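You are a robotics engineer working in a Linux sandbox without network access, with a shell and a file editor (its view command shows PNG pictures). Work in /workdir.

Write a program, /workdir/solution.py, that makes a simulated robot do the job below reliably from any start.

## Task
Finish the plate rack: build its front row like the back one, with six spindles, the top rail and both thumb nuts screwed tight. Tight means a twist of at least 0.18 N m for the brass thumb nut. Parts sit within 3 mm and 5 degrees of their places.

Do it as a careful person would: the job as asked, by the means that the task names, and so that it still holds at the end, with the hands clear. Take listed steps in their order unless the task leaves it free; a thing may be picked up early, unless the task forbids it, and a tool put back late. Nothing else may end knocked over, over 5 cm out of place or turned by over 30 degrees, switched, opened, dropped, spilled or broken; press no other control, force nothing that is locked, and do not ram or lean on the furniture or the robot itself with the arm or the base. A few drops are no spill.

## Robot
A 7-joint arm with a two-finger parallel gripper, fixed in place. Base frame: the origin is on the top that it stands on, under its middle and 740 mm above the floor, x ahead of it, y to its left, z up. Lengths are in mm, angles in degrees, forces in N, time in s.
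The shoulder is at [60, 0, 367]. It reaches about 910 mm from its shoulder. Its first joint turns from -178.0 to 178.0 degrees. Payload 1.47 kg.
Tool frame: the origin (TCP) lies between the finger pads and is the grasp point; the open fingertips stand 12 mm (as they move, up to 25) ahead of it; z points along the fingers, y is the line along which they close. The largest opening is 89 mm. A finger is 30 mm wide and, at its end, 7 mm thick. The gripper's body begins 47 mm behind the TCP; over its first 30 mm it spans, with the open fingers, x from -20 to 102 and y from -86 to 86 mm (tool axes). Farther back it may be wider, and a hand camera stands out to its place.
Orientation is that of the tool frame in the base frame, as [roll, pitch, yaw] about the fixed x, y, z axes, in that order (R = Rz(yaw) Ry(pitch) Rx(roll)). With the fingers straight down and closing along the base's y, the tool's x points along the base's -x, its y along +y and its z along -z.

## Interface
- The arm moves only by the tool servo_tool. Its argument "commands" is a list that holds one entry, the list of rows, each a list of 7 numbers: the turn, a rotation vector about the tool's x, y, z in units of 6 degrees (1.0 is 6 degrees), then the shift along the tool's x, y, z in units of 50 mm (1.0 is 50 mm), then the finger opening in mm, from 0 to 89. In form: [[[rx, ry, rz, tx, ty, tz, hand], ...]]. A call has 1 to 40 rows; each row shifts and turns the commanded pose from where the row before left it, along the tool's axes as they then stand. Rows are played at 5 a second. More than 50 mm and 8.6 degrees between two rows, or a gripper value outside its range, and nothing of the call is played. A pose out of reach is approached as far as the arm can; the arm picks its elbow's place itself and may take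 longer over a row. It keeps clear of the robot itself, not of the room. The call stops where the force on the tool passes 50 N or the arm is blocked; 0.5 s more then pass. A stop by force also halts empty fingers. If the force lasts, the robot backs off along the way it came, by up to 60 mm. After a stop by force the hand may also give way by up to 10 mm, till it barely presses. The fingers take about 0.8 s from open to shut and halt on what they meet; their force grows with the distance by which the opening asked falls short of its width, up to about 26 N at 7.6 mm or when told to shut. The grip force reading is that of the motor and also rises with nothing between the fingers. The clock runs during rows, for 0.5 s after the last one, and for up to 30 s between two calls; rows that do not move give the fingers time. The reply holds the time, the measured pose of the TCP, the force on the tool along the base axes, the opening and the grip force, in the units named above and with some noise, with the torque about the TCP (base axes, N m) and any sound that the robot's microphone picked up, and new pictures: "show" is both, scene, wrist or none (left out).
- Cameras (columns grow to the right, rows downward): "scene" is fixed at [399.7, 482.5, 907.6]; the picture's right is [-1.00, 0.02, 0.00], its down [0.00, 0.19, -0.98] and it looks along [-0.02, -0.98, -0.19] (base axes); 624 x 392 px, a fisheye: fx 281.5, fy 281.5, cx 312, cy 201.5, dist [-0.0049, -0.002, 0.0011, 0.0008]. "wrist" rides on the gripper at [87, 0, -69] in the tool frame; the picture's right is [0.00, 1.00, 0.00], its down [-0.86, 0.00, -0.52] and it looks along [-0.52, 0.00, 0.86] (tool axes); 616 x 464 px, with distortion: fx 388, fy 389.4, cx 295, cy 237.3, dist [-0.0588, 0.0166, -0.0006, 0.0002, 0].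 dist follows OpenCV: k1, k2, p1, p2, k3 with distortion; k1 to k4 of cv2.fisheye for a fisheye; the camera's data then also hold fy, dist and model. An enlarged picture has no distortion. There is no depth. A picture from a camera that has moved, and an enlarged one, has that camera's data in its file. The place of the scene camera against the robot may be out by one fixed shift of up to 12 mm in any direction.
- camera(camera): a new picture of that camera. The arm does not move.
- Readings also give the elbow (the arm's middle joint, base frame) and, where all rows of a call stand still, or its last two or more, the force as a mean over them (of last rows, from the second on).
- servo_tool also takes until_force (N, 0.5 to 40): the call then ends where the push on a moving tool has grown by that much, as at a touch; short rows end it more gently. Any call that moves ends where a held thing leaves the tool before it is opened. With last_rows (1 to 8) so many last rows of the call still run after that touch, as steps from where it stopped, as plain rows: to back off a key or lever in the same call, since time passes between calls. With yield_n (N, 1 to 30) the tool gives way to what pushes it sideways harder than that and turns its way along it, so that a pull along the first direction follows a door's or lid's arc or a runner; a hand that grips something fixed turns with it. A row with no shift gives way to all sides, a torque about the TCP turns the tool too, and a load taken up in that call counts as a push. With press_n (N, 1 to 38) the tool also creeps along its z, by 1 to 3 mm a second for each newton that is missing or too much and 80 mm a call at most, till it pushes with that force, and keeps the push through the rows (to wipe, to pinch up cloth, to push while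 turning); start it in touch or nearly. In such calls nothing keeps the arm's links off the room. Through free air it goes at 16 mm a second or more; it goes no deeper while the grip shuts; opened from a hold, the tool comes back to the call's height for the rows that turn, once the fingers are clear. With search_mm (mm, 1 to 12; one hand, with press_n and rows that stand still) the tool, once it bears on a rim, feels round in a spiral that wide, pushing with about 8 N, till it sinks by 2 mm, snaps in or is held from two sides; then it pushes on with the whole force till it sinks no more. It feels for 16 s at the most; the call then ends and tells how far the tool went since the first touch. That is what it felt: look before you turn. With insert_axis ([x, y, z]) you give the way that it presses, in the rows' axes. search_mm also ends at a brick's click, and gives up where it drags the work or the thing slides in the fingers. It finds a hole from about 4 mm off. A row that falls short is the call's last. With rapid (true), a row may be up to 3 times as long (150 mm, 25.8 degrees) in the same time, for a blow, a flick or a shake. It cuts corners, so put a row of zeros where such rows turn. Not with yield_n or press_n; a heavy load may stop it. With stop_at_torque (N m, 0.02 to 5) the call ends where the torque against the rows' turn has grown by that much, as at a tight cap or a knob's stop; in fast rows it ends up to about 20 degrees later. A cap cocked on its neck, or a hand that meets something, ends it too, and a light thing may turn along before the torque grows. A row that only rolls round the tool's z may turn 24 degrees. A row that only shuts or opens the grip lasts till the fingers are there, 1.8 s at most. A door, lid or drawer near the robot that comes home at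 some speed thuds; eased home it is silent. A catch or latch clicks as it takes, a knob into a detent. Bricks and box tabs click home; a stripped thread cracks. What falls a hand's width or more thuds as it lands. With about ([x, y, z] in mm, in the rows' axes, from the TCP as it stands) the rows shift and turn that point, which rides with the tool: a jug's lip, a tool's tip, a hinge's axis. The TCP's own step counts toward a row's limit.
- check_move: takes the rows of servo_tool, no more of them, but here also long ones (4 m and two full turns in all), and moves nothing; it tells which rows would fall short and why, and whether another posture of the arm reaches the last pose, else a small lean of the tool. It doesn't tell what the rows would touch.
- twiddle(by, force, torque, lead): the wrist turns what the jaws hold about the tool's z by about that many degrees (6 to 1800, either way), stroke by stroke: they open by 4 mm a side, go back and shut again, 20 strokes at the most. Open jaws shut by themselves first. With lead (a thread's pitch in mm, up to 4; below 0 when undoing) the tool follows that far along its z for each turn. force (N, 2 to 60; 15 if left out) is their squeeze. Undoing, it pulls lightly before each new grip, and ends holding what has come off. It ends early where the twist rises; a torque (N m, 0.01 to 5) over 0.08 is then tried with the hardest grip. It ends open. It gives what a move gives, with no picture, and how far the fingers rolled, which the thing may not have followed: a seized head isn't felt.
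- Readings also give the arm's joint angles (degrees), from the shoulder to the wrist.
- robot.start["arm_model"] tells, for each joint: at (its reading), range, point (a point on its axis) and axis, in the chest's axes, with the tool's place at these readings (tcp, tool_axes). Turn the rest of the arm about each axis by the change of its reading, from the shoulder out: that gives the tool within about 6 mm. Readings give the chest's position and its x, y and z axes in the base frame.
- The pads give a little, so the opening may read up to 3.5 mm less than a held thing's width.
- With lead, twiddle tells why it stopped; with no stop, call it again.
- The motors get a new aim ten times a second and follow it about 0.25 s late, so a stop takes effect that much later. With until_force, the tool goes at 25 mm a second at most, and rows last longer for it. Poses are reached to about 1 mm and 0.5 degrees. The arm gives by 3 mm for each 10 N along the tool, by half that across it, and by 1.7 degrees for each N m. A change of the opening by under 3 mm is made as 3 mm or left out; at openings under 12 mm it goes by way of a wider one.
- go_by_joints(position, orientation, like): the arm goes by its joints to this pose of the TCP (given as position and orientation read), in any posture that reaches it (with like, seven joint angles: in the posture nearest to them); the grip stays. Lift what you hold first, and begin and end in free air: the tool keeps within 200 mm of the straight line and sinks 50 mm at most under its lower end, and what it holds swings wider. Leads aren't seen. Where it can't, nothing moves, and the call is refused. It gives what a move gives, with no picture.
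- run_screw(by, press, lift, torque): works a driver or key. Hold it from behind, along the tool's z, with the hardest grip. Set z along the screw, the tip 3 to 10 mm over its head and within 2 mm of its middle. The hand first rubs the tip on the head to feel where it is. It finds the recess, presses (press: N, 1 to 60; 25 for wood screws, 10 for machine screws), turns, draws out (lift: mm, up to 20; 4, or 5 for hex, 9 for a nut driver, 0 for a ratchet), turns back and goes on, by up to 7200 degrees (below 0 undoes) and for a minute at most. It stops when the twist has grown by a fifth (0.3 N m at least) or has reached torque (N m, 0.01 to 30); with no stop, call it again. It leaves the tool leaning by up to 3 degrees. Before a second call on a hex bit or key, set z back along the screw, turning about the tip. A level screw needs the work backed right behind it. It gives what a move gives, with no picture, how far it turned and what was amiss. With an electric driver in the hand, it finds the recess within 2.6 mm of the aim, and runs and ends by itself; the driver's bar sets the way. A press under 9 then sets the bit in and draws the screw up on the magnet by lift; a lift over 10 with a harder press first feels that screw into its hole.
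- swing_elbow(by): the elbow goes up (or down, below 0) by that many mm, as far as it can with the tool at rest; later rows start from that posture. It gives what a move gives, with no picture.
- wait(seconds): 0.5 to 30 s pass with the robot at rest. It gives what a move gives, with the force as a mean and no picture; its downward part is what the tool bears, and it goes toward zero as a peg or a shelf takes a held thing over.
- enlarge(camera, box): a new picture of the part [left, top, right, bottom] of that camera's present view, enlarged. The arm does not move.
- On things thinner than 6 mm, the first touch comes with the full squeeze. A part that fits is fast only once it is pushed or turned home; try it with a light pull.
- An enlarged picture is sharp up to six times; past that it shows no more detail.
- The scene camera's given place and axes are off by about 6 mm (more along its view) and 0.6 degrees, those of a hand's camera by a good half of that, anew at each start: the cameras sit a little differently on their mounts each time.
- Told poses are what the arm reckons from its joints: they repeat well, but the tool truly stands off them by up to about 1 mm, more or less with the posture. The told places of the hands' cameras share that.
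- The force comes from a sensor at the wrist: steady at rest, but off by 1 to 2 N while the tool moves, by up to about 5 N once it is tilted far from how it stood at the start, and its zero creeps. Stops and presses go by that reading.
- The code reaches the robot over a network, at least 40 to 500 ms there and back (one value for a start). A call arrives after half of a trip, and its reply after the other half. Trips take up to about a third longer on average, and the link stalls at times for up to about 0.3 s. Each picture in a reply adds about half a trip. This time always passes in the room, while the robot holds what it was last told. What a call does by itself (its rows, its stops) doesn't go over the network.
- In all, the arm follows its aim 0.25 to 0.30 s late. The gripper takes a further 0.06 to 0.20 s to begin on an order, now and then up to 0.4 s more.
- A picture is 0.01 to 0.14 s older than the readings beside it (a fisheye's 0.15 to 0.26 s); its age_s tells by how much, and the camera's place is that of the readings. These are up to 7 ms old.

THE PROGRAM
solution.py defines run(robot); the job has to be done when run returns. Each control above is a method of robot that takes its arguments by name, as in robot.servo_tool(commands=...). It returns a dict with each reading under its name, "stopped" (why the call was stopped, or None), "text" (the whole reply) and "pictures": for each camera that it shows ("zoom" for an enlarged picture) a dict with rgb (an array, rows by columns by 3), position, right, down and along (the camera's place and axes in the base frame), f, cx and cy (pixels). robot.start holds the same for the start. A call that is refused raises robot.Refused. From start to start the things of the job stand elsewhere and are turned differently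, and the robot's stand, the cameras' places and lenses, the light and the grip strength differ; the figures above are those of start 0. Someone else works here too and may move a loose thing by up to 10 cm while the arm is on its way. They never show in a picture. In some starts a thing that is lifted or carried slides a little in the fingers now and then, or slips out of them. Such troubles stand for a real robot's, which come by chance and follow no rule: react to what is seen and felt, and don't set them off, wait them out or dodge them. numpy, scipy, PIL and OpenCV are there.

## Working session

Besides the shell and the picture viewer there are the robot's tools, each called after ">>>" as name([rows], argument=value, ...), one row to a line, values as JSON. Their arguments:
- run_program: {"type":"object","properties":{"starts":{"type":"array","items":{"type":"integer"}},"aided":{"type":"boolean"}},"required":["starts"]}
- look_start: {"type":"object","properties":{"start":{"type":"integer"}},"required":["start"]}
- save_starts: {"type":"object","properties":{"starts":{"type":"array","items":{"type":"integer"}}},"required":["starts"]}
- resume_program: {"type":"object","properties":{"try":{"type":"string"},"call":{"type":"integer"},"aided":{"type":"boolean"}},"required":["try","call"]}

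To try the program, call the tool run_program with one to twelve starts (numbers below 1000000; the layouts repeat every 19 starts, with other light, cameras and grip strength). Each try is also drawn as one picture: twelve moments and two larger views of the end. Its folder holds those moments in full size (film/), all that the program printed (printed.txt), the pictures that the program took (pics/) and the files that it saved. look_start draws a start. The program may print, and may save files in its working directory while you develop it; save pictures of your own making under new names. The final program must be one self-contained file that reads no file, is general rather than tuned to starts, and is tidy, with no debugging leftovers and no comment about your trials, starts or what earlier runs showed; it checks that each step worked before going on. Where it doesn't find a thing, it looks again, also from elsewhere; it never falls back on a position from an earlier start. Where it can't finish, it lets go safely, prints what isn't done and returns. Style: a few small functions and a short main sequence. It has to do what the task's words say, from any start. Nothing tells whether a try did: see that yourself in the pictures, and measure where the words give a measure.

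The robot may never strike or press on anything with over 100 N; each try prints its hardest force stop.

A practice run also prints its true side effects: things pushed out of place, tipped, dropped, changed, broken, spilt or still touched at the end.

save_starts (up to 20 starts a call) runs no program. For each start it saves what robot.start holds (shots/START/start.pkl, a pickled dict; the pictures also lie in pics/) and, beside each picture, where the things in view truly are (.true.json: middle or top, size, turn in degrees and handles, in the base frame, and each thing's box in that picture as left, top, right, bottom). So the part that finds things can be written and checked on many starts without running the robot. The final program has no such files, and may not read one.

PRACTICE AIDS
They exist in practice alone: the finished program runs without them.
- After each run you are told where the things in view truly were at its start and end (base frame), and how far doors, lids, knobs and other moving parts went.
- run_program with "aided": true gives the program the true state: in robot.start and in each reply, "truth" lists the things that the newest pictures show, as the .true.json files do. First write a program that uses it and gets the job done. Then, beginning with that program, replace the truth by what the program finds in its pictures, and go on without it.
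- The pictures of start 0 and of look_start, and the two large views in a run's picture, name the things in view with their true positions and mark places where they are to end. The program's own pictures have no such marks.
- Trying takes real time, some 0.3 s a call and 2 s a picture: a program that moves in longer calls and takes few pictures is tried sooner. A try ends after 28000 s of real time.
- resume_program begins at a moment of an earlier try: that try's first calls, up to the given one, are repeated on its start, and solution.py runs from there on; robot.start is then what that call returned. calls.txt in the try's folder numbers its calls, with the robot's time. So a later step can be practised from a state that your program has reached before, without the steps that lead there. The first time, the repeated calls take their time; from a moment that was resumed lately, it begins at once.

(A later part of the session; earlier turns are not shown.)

>>> run_program(starts=[323,324,325,326,327,328,329,330,331,332,333,334], aided=true)

```text
start 323: the program ran to its end; ended at 1947 s after 838 calls; force stops 0; side effects: none; picture: runs/088_start323/film.png
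truly, at the start (base frame, mm): plate rack middle [574.0, 78.0, 231.0], turned 90.0 degrees; maple spindle middle [648.0, -163.0, 220.0], turned 90.0 degrees; maple spindle middle [578.0, -162.0, 220.0], turned 90.0 degrees; maple spindle middle [508.0, -162.0, 220.0], turned 90.0 degrees; maple spindle middle [650.0, 317.0, 220.0], turned 90.0 degrees; maple spindle middle [580.0, 318.0, 220.0], turned 90.0 degrees; maple spindle middle [510.0, 318.0, 220.0], turned 90.0 degrees; walnut top rail middle [729.0, 77.0, 153.0], turned 90.0 degrees; brass thumb nut middle [723.0, -163.0, 142.0], turned 90.0 degrees; brass thumb nut middle [725.0, 317.0, 142.0], turned 90.0 degrees; plate rack kit board middle [609.0, 77.0, 139.0], turned 90.0 degrees
truly, at the end (base frame, mm): plate rack middle [574.0, 77.0, 231.0], turned 90.0 degrees; maple spindle middle [633.0, 14.0, 224.0], turned 132.0 degrees; maple spindle middle [634.0, 56.0, 224.0], turned 132.0 degrees; maple spindle middle [633.0, -28.0, 224.0], turned 71.0 degrees; maple spindle middle [634.0, 140.0, 224.0], turned 89.0 degrees; maple spindle middle [634.0, 98.0, 224.0], turned 88.0 degrees; maple spindle middle [634.0, 182.0, 224.0], turned 90.0 degrees; walnut top rail middle [633.0, 77.0, 303.0], turned 90.0 degrees; brass thumb nut middle [634.0, 224.0, 320.0], turned -49.0 degrees; brass thumb nut middle [633.0, -70.0, 320.0], turned 37.0 degrees; plate rack kit board middle [609.0, 77.0, 139.0], turned 90.0 degrees
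Trouble: the fingers are empty.
Trouble: the fingers are empty.
Trouble: the fingers are empty.
Trouble: the fingers are empty.
The front row is built and both thumb nuts are tight.
end 838 1946.6

start 324: the program did not end by itself; ended at 1087 s after 628 calls; force stops 0; side effects: none; picture: runs/088_start324/film.png
truly, at the start (base frame, mm): plate rack middle [562.0, 87.0, 231.0], turned 91.0 degrees; maple spindle middle [639.0, -152.0, 220.0], turned 91.0 degrees; maple spindle middle [569.0, -152.0, 220.0], turned 91.0 degrees; maple spindle middle [499.0, -153.0, 220.0], turned 91.0 degrees; maple spindle middle [635.0, 328.0, 220.0], turned 91.0 degrees; maple spindle middle [565.0, 327.0, 220.0], turned 91.0 degrees; maple spindle middle [495.0, 327.0, 220.0], turned 91.0 degrees; walnut top rail middle [717.0, 89.0, 153.0], turned 91.0 degrees; brass thumb nut middle [714.0, -151.0, 142.0], turned 91.0 degrees; brass thumb nut middle [710.0, 329.0, 142.0], turned 91.0 degrees; cup hinge middle [380.0, -283.0, 142.0], turned 92.0 degrees; cup hinge middle [430.0, -285.0, 142.0], turned 85.0 degrees; cup hinge middle [328.0, -287.0, 142.0], turned 93.0 degrees; plate rack kit board middle [597.0, 88.0, 139.0], turned 91.0 degrees; cup hinge middle [381.0, -362.0, 142.0], turned 91.0 degrees; cup hinge middle [433.0, -358.0, 142.0], turned 88.0 degrees
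truly, at the end (base frame, mm): plate rack middle [562.0, 87.0, 231.0], turned 90.0 degrees; maple spindle middle [622.0, 25.0, 224.0], turned 135.0 degrees; maple spindle middle [622.0, 67.0, 224.0], turned 135.0 degrees; maple spindle middle [623.0, -17.0, 224.0], turned 75.0 degrees; maple spindle middle [621.0, 151.0, 224.0], turned 90.0 degrees; maple spindle middle [622.0, 109.0, 224.0], turned 90.0 degrees; maple spindle middle [621.0, 193.0, 224.0], turned 90.0 degrees; walnut top rail middle [622.0, 89.0, 303.0], turned 90.0 degrees; brass thumb nut middle [523.0, -39.0, 164.0], turned 82.0 degrees; brass thumb nut middle [623.0, -59.0, 320.0], turned 37.0 degrees; cup hinge middle [430.0, -285.0, 142.0], turned 85.0 degrees; plate rack kit board middle [597.0, 88.0, 139.0], turned 91.0 degrees; cup hinge tray middle [380.0, -360.0, 135.0], turned 90.0 degrees
Trouble: the fingers are empty.
Trouble: the fallen thumb nut is out of reach.
Trouble: the fallen thumb nut is out of reach.
Trouble: the fallen thumb nut is out of reach.

start 325: the program ran to its end; ended at 1175 s after 586 calls; force stops 0; side effects: none; picture: runs/088_start325/film.png
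truly, at the start (base frame, mm): plate rack middle [358.0, 155.0, 111.0], turned -92.0 degrees; maple spindle middle [292.0, 398.0, 100.0], turned -92.0 degrees; maple spindle middle [362.0, 395.0, 100.0], turned -92.0 degrees; maple spindle middle [432.0, 393.0, 100.0], turned -92.0 degrees; maple spindle middle [275.0, -82.0, 100.0], turned -92.0 degrees; maple spindle middle [344.0, -84.0, 100.0], turned -92.0 degrees; maple spindle middle [414.0, -87.0, 100.0], turned -92.0 degrees; walnut top rail middle [203.0, 161.0, 33.0], turned -92.0 degrees; brass thumb nut middle [217.0, 401.0, 22.0], turned -92.0 degrees; brass thumb nut middle [200.0, -79.0, 22.0], turned -92.0 degrees; plate rack kit board middle [323.0, 157.0, 19.0], turned -92.0 degrees
truly, at the end (base frame, mm): plate rack middle [357.0, 155.0, 111.0], turned -92.0 degrees; maple spindle middle [299.0, 220.0, 104.0], turned -107.0 degrees; maple spindle middle [298.0, 178.0, 104.0], turned -107.0 degrees; maple spindle middle [301.0, 262.0, 104.0], turned -92.0 degrees; maple spindle middle [295.0, 94.0, 104.0], turned -47.0 degrees; maple spindle middle [296.0, 136.0, 104.0], turned -47.0 degrees; maple spindle middle [293.0, 52.0, 104.0], turned -35.0 degrees; walnut top rail middle [297.0, 157.0, 183.0], turned -92.0 degrees; brass thumb nut middle [303.0, 304.0, 200.0], turned -142.0 degrees; brass thumb nut middle [292.0, 11.0, 200.0], turned 28.0 degrees; plate rack kit board middle [323.0, 157.0, 19.0], turned -92.0 degrees
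Trouble: the fingers are empty.
Trouble: the fingers are empty.
The front row is built and both thumb nuts are tight.
end 586 1174.5

start 326: the program ran to its end; ended at 3373 s after 2091 calls; force stops 0; side effects: plate nut2 on the floor; picture: runs/088_start326/film.png
truly, at the start (base frame, mm): plate rack middle [350.0, 427.0, 111.0], turned -93.0 degrees; maple spindle middle [289.0, 670.0, 100.0], turned -93.0 degrees; maple spindle middle [359.0, 667.0, 100.0], turned -93.0 degrees; maple spindle middle [428.0, 663.0, 100.0], turned -93.0 degrees; maple spindle middle [262.0, 191.0, 100.0], turned -93.0 degrees; maple spindle middle [332.0, 187.0, 100.0], turned -93.0 degrees; maple spindle middle [402.0, 183.0, 100.0], turned -93.0 degrees; walnut top rail middle [196.0, 435.0, 33.0], turned -93.0 degrees; brass thumb nut middle [214.0, 674.0, 22.0], turned -93.0 degrees; brass thumb nut middle [188.0, 195.0, 22.0], turned -93.0 degrees; plate rack kit board middle [316.0, 429.0, 19.0], turned -93.0 degrees
truly, at the end (base frame, mm): plate rack middle [350.0, 427.0, 111.0], turned -93.0 degrees; maple spindle middle [294.0, 493.0, 104.0], turned -126.0 degrees; maple spindle middle [292.0, 451.0, 104.0], turned -126.0 degrees; maple spindle middle [296.0, 535.0, 104.0], turned -124.0 degrees; maple spindle middle [287.0, 367.0, 104.0], turned -93.0 degrees; maple spindle middle [289.0, 409.0, 104.0], turned -83.0 degrees; maple spindle middle [285.0, 326.0, 104.0], turned -78.0 degrees; walnut top rail middle [291.0, 430.0, 183.0], turned -93.0 degrees; brass thumb nut middle [298.0, 577.0, 200.0], turned -118.0 degrees; plate rack kit board middle [316.0, 429.0, 19.0], turned -93.0 degrees
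Trouble: the fingers are empty.
Trouble: the fingers are empty.
Trouble: the thumb nut was not found.
Trouble: the thumb nut was not found.
Trouble: the thumb nut was not found.
Trouble: the thumb nut was not found.
Trouble: the arm was stopped: out of reach, approached as far as the arm can.
Trouble: the thumb nut was not found.
Trouble: the thumb nut was not found.
Trouble: the thumb nut was not found.
Trouble: the thumb nut was not found.
Trouble: the arm was stopped: out of reach, approached as far as the arm can.
Stopped, because 11 attempts failed. Not done: putting on the second nut, tightening the second nut, the last look at the rack.
end 2091 3372.5

start 327: the program ran to its end; ended at 1331 s after 659 calls; force stops 0; side effects: none; picture: runs/088_start327/film.png
truly, at the start (base frame, mm): plate rack middle [583.0, 180.0, 231.0], turned 91.0 degrees; maple spindle middle [661.0, -59.0, 220.0], turned 91.0 degrees; maple spindle middle [591.0, -60.0, 220.0], turned 91.0 degrees; maple spindle middle [521.0, -61.0, 220.0], turned 91.0 degrees; maple spindle middle [655.0, 421.0, 220.0], turned 91.0 degrees; walnut top rail middle [738.0, 182.0, 153.0], turned 91.0 degrees; brass thumb nut middle [736.0, -58.0, 142.0], turned 91.0 degrees; brass thumb nut middle [730.0, 422.0, 142.0], turned 91.0 degrees; cup hinge middle [380.0, -183.0, 142.0], turned 92.0 degrees; cup hinge middle [430.0, -185.0, 142.0], turned 85.0 degrees; cup hinge middle [381.0, -262.0, 142.0], turned 91.0 degrees; cup hinge middle [433.0, -258.0, 142.0], turned 88.0 degrees; cup hinge middle [328.0, -187.0, 142.0], turned 93.0 degrees; cup hinge middle [330.0, -260.0, 142.0], turned 85.0 degrees; cup hinge tray middle [380.0, -260.0, 135.0], turned 90.0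 degrees; driver bit middle [347.0, -471.0, 123.0], turned -92.0 degrees
truly, at the end (base frame, mm): plate rack middle [583.0, 180.0, 231.0], turned 91.0 degrees; maple spindle middle [645.0, 119.0, 224.0], turned 113.0 degrees; maple spindle middle [644.0, 160.0, 224.0], turned 120.0 degrees; maple spindle middle [645.0, 76.0, 224.0], turned 150.0 degrees; maple spindle middle [642.0, 245.0, 224.0], turned 91.0 degrees; maple spindle middle [643.0, 203.0, 224.0], turned 69.0 degrees; maple spindle middle [642.0, 286.0, 224.0], turned 76.0 degrees; walnut top rail middle [644.0, 182.0, 303.0], turned 91.0 degrees; brass thumb nut middle [646.0, 34.0, 320.0], turned 27.0 degrees; brass thumb nut middle [641.0, 328.0, 320.0], turned 46.0 degrees; plate rack kit board middle [618.0, 180.0, 139.0], turned 91.0 degrees
Trouble: the fingers are empty.
Trouble: the fingers are empty.
Trouble: the fingers are empty.
The front row is built and both thumb nuts are tight.
end 659 1331.3

start 328: the program ran to its end; ended at 1533 s after 1054 calls; force stops 0; side effects: none; picture: runs/088_start328/film.png
truly, at the start (base frame, mm): plate rack middle [401.0, -331.0, 111.0], turned 180.0 degrees; maple spindle middle [641.0, -257.0, 100.0], turned 180.0 degrees; maple spindle middle [641.0, -327.0, 100.0], turned 180.0 degrees; maple spindle middle [641.0, -397.0, 100.0], turned 180.0 degrees; maple spindle middle [161.0, -255.0, 100.0], turned 180.0 degrees; maple spindle middle [161.0, -325.0, 100.0], turned 180.0 degrees; maple spindle middle [161.0, -395.0, 100.0], turned 180.0 degrees; walnut top rail middle [401.0, -176.0, 33.0], turned 180.0 degrees; brass thumb nut middle [641.0, -182.0, 22.0], turned 180.0 degrees; brass thumb nut middle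 [161.0, -180.0, 22.0], turned 180.0 degrees; plate rack kit board middle [401.0, -296.0, 19.0], turned 180.0 degrees
truly, at the end (base frame, mm): plate rack middle [400.0, -330.0, 111.0], turned 180.0 degrees; maple spindle middle [463.0, -270.0, 104.0], turned 165.0 degrees; maple spindle middle [421.0, -269.0, 104.0], turned 165.0 degrees; maple spindle middle [505.0, -270.0, 104.0], turned 165.0 degrees; maple spindle middle [337.0, -269.0, 104.0], turned -150.0 degrees; maple spindle middle [379.0, -269.0, 104.0], turned -150.0 degrees; maple spindle middle [295.0, -269.0, 104.0], turned -150.0 degrees; walnut top rail middle [400.0, -269.0, 183.0], turned 180.0 degrees; brass thumb nut middle [547.0, -270.0, 200.0], turned 50.0 degrees; brass thumb nut middle [253.0, -269.0, 200.0], turned 169.0 degrees; plate rack kit board middle [401.0, -296.0, 19.0], turned 180.0 degrees
Trouble: the fingers are empty.
Trouble: the fingers are empty.
The front row is built and both thumb nuts are tight.
end 1054 1533.2

start 329: the program ran to its end; ended at 1627 s after 1013 calls; force stops 0; side effects: none; picture: runs/088_start329/film.png
truly, at the start (base frame, mm): plate rack middle [351.0, 406.0, 111.0], turned -90.0 degrees; maple spindle middle [277.0, 646.0, 100.0], turned -90.0 degrees; maple spindle middle [347.0, 646.0, 100.0], turned -90.0 degrees; maple spindle middle [417.0, 646.0, 100.0], turned -90.0 degrees; maple spindle middle [274.0, 166.0, 100.0], turned -90.0 degrees; maple spindle middle [344.0, 166.0, 100.0], turned -90.0 degrees; maple spindle middle [414.0, 166.0, 100.0], turned -90.0 degrees; walnut top rail middle [196.0, 407.0, 33.0], turned -90.0 degrees; brass thumb nut middle [202.0, 647.0, 22.0], turned -90.0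 degrees; brass thumb nut middle [199.0, 167.0, 22.0], turned -90.0 degrees; plate rack kit board middle [316.0, 406.0, 19.0], turned -90.0 degrees
truly, at the end (base frame, mm): 
Trouble: the spindle does not sit in its place.
Trouble: the fingers are empty.
Trouble: the fallen thumb nut is out of reach.
Trouble: the fallen thumb nut is out of reach.
Trouble: the fallen thumb nut is out of reach.
Trouble: the fallen thumb nut is out of reach.
Trouble: the fallen thumb nut is out of reach.
Trouble: the fallen thumb nut is out of reach.
Trouble: the fallen thumb nut is out of reach.
Trouble: the fallen thumb nut is out of reach.
Trouble: the fallen thumb nut is out of reach.
Trouble: the fallen thumb nut is out of reach.
Trouble: the fallen thumb nut is out of reach.
Stopped, because 10 attempts failed. Not done: putting on the second nut, tightening the second nut, the last look at the rack.
end 1013 1626.5

start 330: the program ran to its end; ended at 4742 s after 2610 calls; force stops 0; side effects: plate nut1 on the floor; picture: runs/088_start330/film.png
truly, at the start (base frame, mm): plate rack middle [360.0, 366.0, 111.0], turned -87.0 degrees; maple spindle middle [273.0, 601.0, 100.0], turned -87.0 degrees; maple spindle middle [342.0, 605.0, 100.0], turned -87.0 degrees; maple spindle middle [412.0, 609.0, 100.0], turned -87.0 degrees; maple spindle middle [297.0, 122.0, 100.0], turned -87.0 degrees; maple spindle middle [367.0, 126.0, 100.0], turned -87.0 degrees; maple spindle middle [437.0, 129.0, 100.0], turned -87.0 degrees; walnut top rail middle [205.0, 358.0, 33.0], turned -87.0 degrees; brass thumb nut middle [198.0, 598.0, 22.0], turned -87.0 degrees; brass thumb nut middle [222.0, 118.0, 22.0], turned -87.0 degrees; plate rack kit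 board middle [325.0, 364.0, 19.0], turned -87.0 degrees
truly, at the end (base frame, mm): plate rack middle [360.0, 366.0, 111.0], turned -87.0 degrees; maple spindle middle [297.0, 426.0, 104.0], turned -118.0 degrees; maple spindle middle [299.0, 384.0, 104.0], turned -101.0 degrees; maple spindle middle [295.0, 468.0, 104.0], turned -101.0 degrees; maple spindle middle [303.0, 300.0, 104.0], turned -74.0 degrees; maple spindle middle [301.0, 342.0, 104.0], turned -57.0 degrees; maple spindle middle [305.0, 258.0, 104.0], turned -57.0 degrees; walnut top rail middle [300.0, 363.0, 183.0], turned -87.0 degrees; brass thumb nut middle [292.0, 510.0, 200.0], turned -45.0 degrees
Trouble: the fingers are empty.
Trouble: the fingers are empty.
Trouble: the fingers are empty.
Trouble: the fingers are empty.
Trouble: the fingers are empty.
Trouble: the thumb nut was not found.
Trouble: the thumb nut was not found.
Trouble: the thumb nut was not found.
Trouble: the thumb nut was not found.
Trouble: the thumb nut was not found.
Trouble: the thumb nut was not found.
Trouble: the thumb nut was not found.
Trouble: the thumb nut was not found.
Trouble: the thumb nut was not found.
Trouble: the thumb nut was not found.
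Stopped, because 12 attempts failed. Not done: putting on the second nut, tightening the second nut, the last look at the rack.
end 2610 4741.9

start 331: the program ran to its end; ended at 1903 s after 945 calls; force stops 0; side effects: none; picture: runs/088_start331/film.png
truly, at the start (base frame, mm): plate rack middle [350.0, 112.0, 111.0], turned -89.0 degrees; maple spindle middle [272.0, 351.0, 100.0], turned -89.0 degrees; maple spindle middle [342.0, 352.0, 100.0], turned -89.0 degrees; maple spindle middle [412.0, 353.0, 100.0], turned -89.0 degrees; maple spindle middle [279.0, -129.0, 100.0], turned -89.0 degrees; maple spindle middle [349.0, -128.0, 100.0], turned -89.0 degrees; maple spindle middle [419.0, -127.0, 100.0], turned -89.0 degrees; walnut top rail middle [195.0, 109.0, 33.0], turned -89.0 degrees; brass thumb nut middle [182.0, 330.0, 22.0], turned -5.0 degrees; brass thumb nut middle [204.0, -131.0, 22.0], turned -89.0 degrees; plate rack kit board middle [315.0, 111.0, 19.0], turned -89.0 degrees; cup hinge middle [520.0, 485.0, 22.0], turned -94.0 degrees
truly, at the end (base frame, mm): plate rack middle [349.0, 111.0, 111.0], turned -89.0 degrees; maple spindle middle [288.0, 173.0, 104.0], turned -119.0 degrees; maple spindle middle [289.0, 131.0, 104.0], turned -104.0 degrees; maple spindle middle [288.0, 215.0, 104.0], turned -89.0 degrees; maple spindle middle [290.0, 47.0, 104.0], turned -29.0 degrees; maple spindle middle [289.0, 89.0, 104.0], turned -29.0 degrees; maple spindle middle [291.0, 5.0, 104.0], turned -30.0 degrees; walnut top rail middle [290.0, 109.0, 183.0], turned -89.0 degrees; brass thumb nut middle [287.0, 257.0, 200.0], turned -39.0 degrees; brass thumb nut middle [291.0, -37.0, 200.0], turned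 151.0 degrees; plate rack kit board middle [315.0, 111.0, 19.0], turned -89.0 degrees
Trouble: the fingers are empty.
Trouble: the fingers are empty.
Trouble: the thumb nut does not come free.
Trouble: the thumb nut does not come free.
The front row is built and both thumb nuts are tight.
end 945 1902.6

start 332: the program ran to its end; ended at 1477 s after 759 calls; force stops 0; side effects: none; picture: runs/088_start332/film.png
truly, at the start (base frame, mm): plate rack middle [430.0, -377.0, 111.0], turned -177.0 degrees; maple spindle middle [666.0, -291.0, 100.0], turned -177.0 degrees; maple spindle middle [670.0, -361.0, 100.0], turned -177.0 degrees; maple spindle middle [673.0, -431.0, 100.0], turned -177.0 degrees; maple spindle middle [187.0, -313.0, 100.0], turned -177.0 degrees; maple spindle middle [190.0, -383.0, 100.0], turned -177.0 degrees; maple spindle middle [193.0, -452.0, 100.0], turned -177.0 degrees; walnut top rail middle [423.0, -222.0, 33.0], turned -177.0 degrees; brass thumb nut middle [660.0, -202.0, 22.0], turned 35.0 degrees; brass thumb nut middle [183.0, -238.0, 22.0], turned -177.0 degrees; plate rack kit board middle [428.0, -342.0, 19.0], turned -177.0 degrees
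truly, at the end (base frame, mm): plate rack middle [429.0, -377.0, 111.0], turned -177.0 degrees; maple spindle middle [489.0, -313.0, 104.0], turned 169.0 degrees; maple spindle middle [448.0, -316.0, 104.0], turned 153.0 degrees; maple spindle middle [531.0, -312.0, 104.0], turned 92.0 degrees; maple spindle middle [364.0, -319.0, 104.0], turned -162.0 degrees; maple spindle middle [406.0, -318.0, 104.0], turned -147.0 degrees; maple spindle middle [322.0, -321.0, 104.0], turned -147.0 degrees; walnut top rail middle [427.0, -317.0, 183.0], turned -177.0 degrees; brass thumb nut middle [573.0, -310.0, 200.0], turned -140.0 degrees; brass thumb nut middle [280.0, -324.0, 200.0], turned -153.0 degrees; plate rack kit board middle [428.0, -342.0, 19.0], turned -177.0 degrees
Trouble: the spindle does not sit in its place.
Trouble: the fingers are empty.
Trouble: the fingers are empty.
The front row is built and both thumb nuts are tight.
end 759 1477.1

start 333: the program ran to its end; ended at 3945 s after 2540 calls; force stops 0; side effects: plate nut1 on the floor; picture: runs/088_start333/film.png
truly, at the start (base frame, mm): plate rack middle [338.0, 428.0, 111.0], turned -87.0 degrees; maple spindle middle [251.0, 664.0, 100.0], turned -87.0 degrees; maple spindle middle [321.0, 667.0, 100.0], turned -87.0 degrees; maple spindle middle [391.0, 670.0, 100.0], turned -87.0 degrees; maple spindle middle [274.0, 184.0, 100.0], turned -87.0 degrees; maple spindle middle [344.0, 188.0, 100.0], turned -87.0 degrees; maple spindle middle [414.0, 191.0, 100.0], turned -87.0 degrees; walnut top rail middle [183.0, 420.0, 33.0], turned -87.0 degrees; brass thumb nut middle [186.0, 665.0, 22.0], turned -60.0 degrees; brass thumb nut middle [200.0, 181.0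, 22.0], turned -87.0 degrees; plate rack kit board middle [303.0, 426.0, 19.0], turned -87.0 degrees
truly, at the end (base frame, mm): plate rack middle [338.0, 428.0, 111.0], turned -87.0 degrees; maple spindle middle [275.0, 488.0, 104.0], turned -117.0 degrees; maple spindle middle [273.0, 530.0, 104.0], turned -117.0 degrees; maple spindle middle [281.0, 362.0, 104.0], turned -87.0 degrees; maple spindle middle [283.0, 320.0, 104.0], turned -72.0 degrees; walnut top rail middle [278.0, 426.0, 183.0], turned -87.0 degrees; brass thumb nut middle [271.0, 572.0, 200.0], turned 36.0 degrees; plate rack kit board middle [303.0, 426.0, 19.0], turned -87.0 degrees
Trouble: the fingers are empty.
Trouble: the thumb nut was not found.
Trouble: the thumb nut was not found.
Trouble: the thumb nut was not found.
Trouble: the thumb nut was not found.
Trouble: the thumb nut was not found.
Trouble: the thumb nut was not found.
Trouble: the thumb nut was not found.
Trouble: the thumb nut was not found.
Trouble: the thumb nut was not found.
Trouble: the thumb nut was not found.
Trouble: the thumb nut was not found.
Stopped, because 10 attempts failed. Not done: putting on the second nut, tightening the second nut, the last look at the rack.
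end 2540 3945.1

start 334: the program ran to its end; ended at 1320 s after 733 calls; force stops 0; side effects: none; picture: runs/088_start334/film.png
truly, at the start (base frame, mm): plate rack middle [427.0, -369.0, 111.0], turned 178.0 degrees; maple spindle middle [664.0, -275.0, 100.0], turned -178.0 degrees; maple spindle middle [667.0, -345.0, 100.0], turned -178.0 degrees; maple spindle middle [669.0, -415.0, 100.0], turned -178.0 degrees; maple spindle middle [184.0, -291.0, 100.0], turned -178.0 degrees; maple spindle middle [187.0, -361.0, 100.0], turned -178.0 degrees; maple spindle middle [189.0, -431.0, 100.0], turned -178.0 degrees; walnut top rail middle [422.0, -203.0, 33.0], turned -178.0 degrees; brass thumb nut middle [662.0, -200.0, 22.0], turned -178.0 degrees; brass thumb nut middle [182.0, -216.0, 22.0], turned -178.0 degrees; plate rack kit board middle [426.0, -323.0, 19.0], turned -178.0 degrees
truly, at the end (base frame, mm): plate rack middle [427.0, -367.0, 111.0], turned 178.0 degrees; maple spindle middle [534.0, -311.0, 104.0], turned 164.0 degrees; maple spindle middle [492.0, -309.0, 104.0], turned 163.0 degrees; maple spindle middle [450.0, -308.0, 104.0], turned 148.0 degrees; maple spindle middle [366.0, -305.0, 104.0], turned -152.0 degrees; maple spindle middle [408.0, -306.0, 104.0], turned -152.0 degrees; maple spindle middle [324.0, -304.0, 104.0], turned -152.0 degrees; walnut top rail middle [429.0, -307.0, 183.0], turned 178.0 degrees; brass thumb nut middle [576.0, -312.0, 200.0], turned 103.0 degrees; brass thumb nut middle [282.0, -302.0, 200.0], turned -147.0 degrees; plate rack kit board middle [426.0, -323.0, 19.0], turned -178.0 degrees
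Trouble: the fingers are empty.
Trouble: the fingers are empty.
Trouble: the fingers are empty.
The front row is built and both thumb nuts are tight.
end 733 1319.7
```

```bash
cd /workdir; ls -la runs/088_start324 | head -20; cat runs/088_start324/printed.txt | tail; tail -8 runs/088_start324/calls.txt | cut -c1-250; free -m; dmesg 2>/dev/null | tail -5; df -h /workdir /tmp | tail -2
```

```text
total 1516
drwxr-xr-x   4 agent agent    4096 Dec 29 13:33 .
drwxr-xr-x 336 agent agent   12288 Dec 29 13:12 ..
-rw-r--r--   1 agent agent   13805 Jan  1  1970 calls.txt
drwxr-xr-x   2 agent agent    4096 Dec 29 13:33 film
-rw-r--r--   1 agent agent 1394137 Jan  1  1970 film.png
drwxr-xr-x   2 agent agent   12288 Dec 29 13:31 pics
-rw-r--r--   1 agent agent     173 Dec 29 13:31 printed.txt
-rw-r--r--   1 agent agent   98877 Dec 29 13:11 solution.py
Trouble: the fingers are empty.
Trouble: the fallen thumb nut is out of reach.
Trouble: the fallen thumb nut is out of reach.
Trouble: the fallen thumb nut is out of reach.
621 1074.2 s servo_tool
622 1075.2 s swing_elbow
623 1075.4 s enlarge
624 1075.7 s check_move
625 1079.2 s servo_tool
626 1080.3 s swing_elbow
627 1080.5 s enlarge
628 1086.7 s servo_tool
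               total        used        free      shared  buff/cache   available
Mem:            3984         366        3518          13         339        3618
Swap:              0           0           0
/dev/vda        252G  6.4G   75G   8% /
/dev/vda        252G  6.4G   75G   8% /
```

```bash
cd /workdir; for r in 326 330 333 329; do echo == $r; grep -E "DROP|TROUBLE|left the tool|heard|regrasp [0-9o]|low transfer" runs/088_start$r/log.txt | grep -v "not found" | cut -c1-260 | head -22; done
```

```text
== 326
[359 473s]   ! servo_tool ['play', 'play', 'move']  {'heard': 'thud'} [293.5, 561.3, 256.3] 28.8 
[359 473s] DROP thumb nut [-131.  -64.  243.]
[360 474s] TROUBLE the fingers are empty [-131.  -64.  243.] [('rail', [-1.0, -59.0, 170.0], 0, 0), ('nut', [-159.0, -160.0, 9.0], -6, 0), ('nut', [241.0, -149.0, 9.0], 0, 0)]
[468 783s]   ! servo_tool ['play', 'play', 'move']  {'heard': 'thud'} [287.5, 289.1, 238.8] 28.8 
[468 783s] DROP thumb nut [141. -55. 225.]
[469 784s] TROUBLE the fingers are empty [141. -55. 225.] [('rail', [-0.0, -59.0, 170.0], 0, 0), ('nut', [-147.0, -61.0, 187.0], -25, 0), ('nut', [-28.0, -426.0, -0.0], 30, 90)]
[470 786s]   ! servo_tool ['play', 'play', 'grip']  {'heard': 'thud'} [287.5, 289.1, 238.7] 14.0 
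[1291 2081s] TROUBLE the arm was stopped: out of reach, approached as far as the arm can [ -16. -184.  323.] [('rail', [1.0, -59.0, 170.0], 0, 0), ('nut', [-147.0, -60.0, 187.0], -25, 0), ('nut', [2184.0, 997.0, -860.0], 53, 90)]
[2086 3370s] TROUBLE the arm was stopped: out of reach, approached as far as the arm can [ -15. -183.  325.] [('rail', [0.0, -59.0, 170.0], 0, 0), ('nut', [-147.0, -60.0, 187.0], -25, 0), ('nut', [2183.0, 997.0, -860.0], 53, 90)]
== 330
[325 457s]   ! servo_tool ['play', 'play', 'move'] stopped in row 8: the held thing left the tool; the commanded pose is now the measured one {} [205.0, 363.4, 125.7] 0.0 
[325 457s] TROUBLE the fingers are empty [  -5. -154.  112.] [('rail', [-0.0, -156.0, 20.0], 0, 0), ('nut', [-239.0, -149.0, 9.0], 0, 0), ('nut', [241.0, -150.0, 9.0], 0, 0)]
[407 614s] TROUBLE the fingers are empty [-242. -147.   30.] [('rail', [1.0, -60.0, 170.0], 0, 0), ('nut', [-179.0, -172.0, 9.0], 0, 0), ('nut', [241.0, -150.0, 9.0], 0, 0)]
[461 706s]   ! servo_tool ['play', 'play', 'move']  {'heard': 'thud'} [286.1, 503.6, 256.4] 28.4 
[461 706s] DROP thumb nut [-141.  -66.  243.]
[462 708s] TROUBLE the fingers are empty [-141.  -66.  243.] [('rail', [0.0, -60.0, 170.0], 0, 0), ('nut', [-112.0, -117.0, 14.0], -145, 90), ('nut', [241.0, -150.0, 9.0], 0, 0)]
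[574 1070s] regrasp options 359 1077
[574 1070s] low transfer 0
[577 1070s] regrasp 8.0 step [ 0.  0. 20.] leans [-45, 17] roll -15.0 tip at [-4.1  0.   0.3] rest [-198.6 -155.1    3.6] 27 [-105.   40.  -44.] [-38.  25.  96.]
[587 1120s] low transfer 0
[588 1125s]   ! servo_tool ['play', 'play', 'move'] stopped in row 21: the held thing left the tool; the commanded pose is now the measured on {} [207.6, 516.1, 111.2] 0.0 
[588 1125s] TROUBLE the fingers are empty [-157. -144.   98.] [('rail', [1.0, -60.0, 170.0], 0, 0), ('nut', [-168.0, -168.0, 9.0], 87, 180), ('nut', [-146.0, -60.0, 187.0], 42, 0)]
[625 1183s] regrasp options 328 984
[625 1183s] low transfer 0
[628 1183s] regrasp 8.0 step [ 0.  0. 20.] leans [0, 70] roll -0.0 tip at [-10.  -0.  15.] rest [-242.4  -15.1   39.6] 110 [ 0. 30. 16.] [-70.  82. 133.]
[636 1228s] low transfer 0
[670 1298s] regrasp options 364 131
[670 1298s] low transfer 0
[673 1298s] regrasp 12.3 step [ 0.  0. 20.] leans [-15, 39] roll 0.0 tip at [ 4.4 -0.  21.3] rest [-245.4 -158.4    7.7] 60 [16. 62. 63.] [-86.  29. 127.]
[681 1332s] low transfer 0
[733 1428s]   ! servo_tool ['play', 'play', 'move']  {'heard': 'thud, thud'} [273.4, 464.7, 256.3] 29.3 
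[733 1428s] DROP thumb nut [-102.  -81.  243.]
== 333
[361 438s]   ! servo_tool ['play', 'play', 'move']  {'heard': 'thud'} [264.4, 556.1, 255.6] 28.8 
[361 438s] DROP thumb nut [-132.  -68.  242.]
[362 439s]   ! servo_tool ['play', 'play', 'move']  {'heard': 'thud, thud'} [264.4, 556.1, 255.5] 0.0 
[362 439s] TROUBLE the fingers are empty [-132.  -68.  242.] [('rail', [-0.0, -60.0, 170.0], 0, 0), ('nut', [630.0, -720.0, -860.0], 153, 90), ('nut', [240.0, -150.0, 9.0], 0, 0)]
== 329
[164 199s] TROUBLE the spindle does not sit in its place [-105.  -60.  226.] [('rail', [-0.0, -154.0, 19.0], 0, 0), ('nut', [-240.0, -149.0, 8.0], 0, 0), ('nut', [240.0, -150.0, 8.0], 0, 0)]
[388 472s]   ! servo_tool ['play', 'play', 'move']  {'heard': 'thud'} [284.0, 542.2, 254.5] 28.4 
[388 472s] DROP thumb nut [-136.  -67.  241.]
[389 474s] TROUBLE the fingers are empty [-136.  -67.  240.] [('rail', [-0.0, -60.0, 169.0], 0, 0), ('nut', [-171.0, -92.0, 222.0], -2, 0), ('nut', [240.0, -150.0, 8.0], 0, 0)]
[508 651s] regrasp options 0 0
[508 651s] TROUBLE the fallen thumb nut is out of reach [-226. -360.  245.] [('rail', [-1.0, -61.0, 169.0], 0, 0), ('nut', [-172.0, -92.0, 222.0], -2, 0), ('nut', [240.0, -151.0, 8.0], 0, 0)]
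[664 1050s] regrasp options 0 0
[664 1050s] TROUBLE the fallen thumb nut is out of reach [-227. -360.  245.] [('rail', [-0.0, -60.0, 169.0], 0, 0), ('nut', [-171.0, -92.0, 222.0], -2, 0), ('nut', [240.0, -150.0, 8.0], 0, 0)]
[703 1112s] regrasp options 0 0
[703 1112s] TROUBLE the fallen thumb nut is out of reach [-227. -362.  246.] [('rail', [-0.0, -60.0, 169.0], 0, 0), ('nut', [-171.0, -92.0, 222.0], -2, 0), ('nut', [240.0, -150.0, 8.0], 0, 0)]
[742 1176s] regrasp options 0 0
[742 1176s] TROUBLE the fallen thumb nut is out of reach [-227. -362.  245.] [('rail', [-1.0, -60.0, 169.0], 0, 0), ('nut', [-171.0, -92.0, 222.0], -2, 0), ('nut', [240.0, -150.0, 8.0], 0, 0)]
[780 1240s] regrasp options 0 0
[780 1240s] TROUBLE the fallen thumb nut is out of reach [-228. -362.  245.] [('rail', [-1.0, -61.0, 169.0], 0, 0), ('nut', [-172.0, -92.0, 222.0], -2, 0), ('nut', [240.0, -151.0, 8.0], 0, 0)]
[817 1304s] regrasp options 0 0
[817 1304s] TROUBLE the fallen thumb nut is out of reach [-226. -362.  243.] [('rail', [-0.0, -60.0, 169.0], 0, 0), ('nut', [-171.0, -92.0, 222.0], -2, 0), ('nut', [240.0, -150.0, 8.0], 0, 0)]
[854 1364s] regrasp options 0 0
[854 1364s] TROUBLE the fallen thumb nut is out of reach [-227. -361.  246.] [('rail', [-1.0, -60.0, 169.0], 0, 0), ('nut', [-171.0, -92.0, 222.0], -2, 0), ('nut', [240.0, -150.0, 8.0], 0, 0)]
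[893 1425s] regrasp options 0 0
[893 1425s] TROUBLE the fallen thumb nut is out of reach [-226. -361.  246.] [('rail', [-1.0, -60.0, 169.0], 0, 0), ('nut', [-171.0, -92.0, 222.0], -2, 0), ('nut', [240.0, -150.0, 8.0], 0, 0)]
[930 1485s] regrasp options 0 0
[930 1485s] TROUBLE the fallen thumb nut is out of reach [-227. -361.  245.] [('rail', [-1.0, -60.0, 169.0], 0, 0), ('nut', [-172.0, -92.0, 222.0], -2, 0), ('nut', [240.0, -150.0, 8.0], 0, 0)]
```

```bash
cd /workdir; ls; ls src dev | head -120; wc -l src/*; free -m
```

```text
__pycache__
dev
pics
runs
shots
solution.py
src
start0
dev:
_resume.py
aided.py
base.py
body.pkl
build.sh
c_old.py
calls.py
cam.py
data.py
dbg.py
droplib.py
drops.pkl
ed.py
end.py
ends.py
exp_body.py
exp_drop.py
exp_held.py
exp_probe.py
exp_reach.py
exp_ring.py
exp_slid.py
exp_torque.py
fallen.pkl
fallen_0.pkl
fallen_1.pkl
final.py
final_v10.py
final_v12.py
final_v13.py
final_v14.py
finder.py
lg.sh
mont.py
moved.py
nutlib.py
nuts.pkl
offline.py
old.py
res120.pkl
res122.pkl
res126.pkl
res_new.pkl
res_old.pkl
res_sil.pkl
resume.py
resume2.py
ringlib.py
rings.pkl
rings_r.pkl
rings_s.pkl
sheet.py
show.py
src_v1
src_v10
src_v11
src_v12
src_v13
src_v14
src_v14a
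src_v14b
src_v2
src_v3
src_v4
src_v5
src_v6
src_v7
src_v8
src_v9
st.py
t1.py
t10.py
t100.py
t101.py
t102.py
t103.py
t11.py
t110.py
t111.py
t112.py
t113.py
t114.py
t115.py
t116.py
t117.py
t119.py
t12.py
t120.py
t121.py
t122.py
t123.py
t124.py
t125.py
t126.py
t127.py
t128.py
t13.py
t130.py
t131.py
t132.py
t133.py
t134.py
t135.py
t136.py
t137.py
t14.py
t140.py
t141.py
t142.py
t143.py
t15.py
t16.py
t17.py
t18.py
t19.py
t2.py
t20.py
t21.py
t22.py
  136 src/a_head.py
  292 src/b_vision.py
  372 src/c_parts.py
  161 src/d_arm.py
  376 src/e_plan.py
  126 src/f_steps.py
  198 src/g_handling.py
  103 src/h_recovery.py
  109 src/i_job.py
 1873 total
               total        used        free      shared  buff/cache   available
Mem:            3984         363        3541          13         319        3621
Swap:              0           0           0
```

```bash
cd /workdir; diff -r dev/src_v14 src; cat dev/final.py; cat dev/build.sh
```

```text
diff -r dev/src_v14/a_head.py src/a_head.py
27c27
< ATTEMPTS = 10
---
> ATTEMPTS = 10  # for each step; one that ends in a slip counts as a third
41a42,45
> 
> 
> class Slip(Trouble):
>     """The fingers have lost their part."""
diff -r dev/src_v14/d_arm.py src/d_arm.py
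82c82
<                 raise Trouble("the fingers are empty")
---
>                 raise Slip("the fingers are empty")
diff -r dev/src_v14/e_plan.py src/e_plan.py
12c12,13
<     tried are the grasps of the present step, and surveyed is where the rack stood when the board was measured."""
---
>     surveyed is where the rack stood when the board was measured. Of the present step, tried are the grasps,
>     retries the attempts that failed, and misses the searches since a part was last found."""
17c18
<         self.retries, self.wound = 0, 0.0
---
>         self.retries, self.misses, self.wound = 0, 0, 0.0
317c318
<             np.repeat([cost for *_, cost in options], len(kind.symmetry)))
---
>             np.repeat([cost + distance(T, part) / 200 for T, _, cost in options], len(kind.symmetry)))
321c322,324
<     """Tool poses that take a held part up from one pose, turn it in free air and bring it down over another."""
---
>     """Tool poses that take a held part up from one pose, turn it in free air and bring it down over another.
> 
>     A nut goes no higher than the hand needs."""
324c327,333
<     return column(kit, start, 0.8 * kind.size[2]) + column(kit, end, 0.8 * kind.size[2])[::-1]
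---
>     up, down = (column(kit, T, 0.8 * kind.size[2]) for T in (start, end))
>     for k in range(3 * (kind is Nut)):
>         tools = raised(np.array(route(up[k], down[k], 10)), -25)
>         if np.max(awkwardness(tools, kit, kind.size[1]) - strain(tools) / 2) < 3:
>             log('low transfer', k)
>             return up[:k + 1] + down[k::-1]
>     return up + down[::-1]
diff -r dev/src_v14/h_recovery.py src/h_recovery.py
16c16
<     """Looks for a part that is not accounted for: where it was last, all over the kit, and wider on each retry."""
---
>     """Looks for a part that is not accounted for: where it was last, all over the kit, and wider after a miss."""
18c18,19
<     places = grid((-220, 220, 0), (-50, -230, 110)).reshape(-1, 3) * (1 + 0.15 * max(kit.retries - 1, 0))
---
>     places = grid((-220, 220, 0), (-50, -230, 110)).reshape(-1, 3) * (1 + 0.25 * (kit.misses % 5))
>     kit.misses += 1
74a76
>         kit.misses = 0
diff -r dev/src_v14/i_job.py src/i_job.py
75,76c75,76
<     kit.tried = []
<     for kit.retries in range(ATTEMPTS):
---
>     kit.tried, kit.retries, kit.misses, slips = [], 0, 0, 0
>     while kit.retries - 2 * slips / 3 < ATTEMPTS:
84a85
>             kit.retries, slips = kit.retries + 1, slips + isinstance(trouble, Slip)
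87c88
<     raise Trouble(f"{ATTEMPTS} attempts failed")
---
>     raise Trouble(f"{kit.retries} attempts failed")
"""Builds the final file: the sources without their log lines."""
import glob, re, sys
text = '\n\n'.join(open(f).read().strip('\n') + '\n' for f in sorted(glob.glob('/workdir/src/*.py')))
lines = [l for l in text.split('\n') if not re.match(r'\s*log\(', l)]
out = sys.argv[1] if len(sys.argv) > 1 else '/workdir/solution.py'
open(out, 'w').write('\n'.join(lines))
compile('\n'.join(lines), out, 'exec')
print(len(lines), 'lines')
for k, l in enumerate(lines):
    if len(l) > 120: print(k + 1, len(l), l.strip()[:90])
#!/bin/sh
cd /workdir; cat src/*.py "$@" dev/dbg.py > solution.py; python -m py_compile solution.py && wc -l solution.py
```

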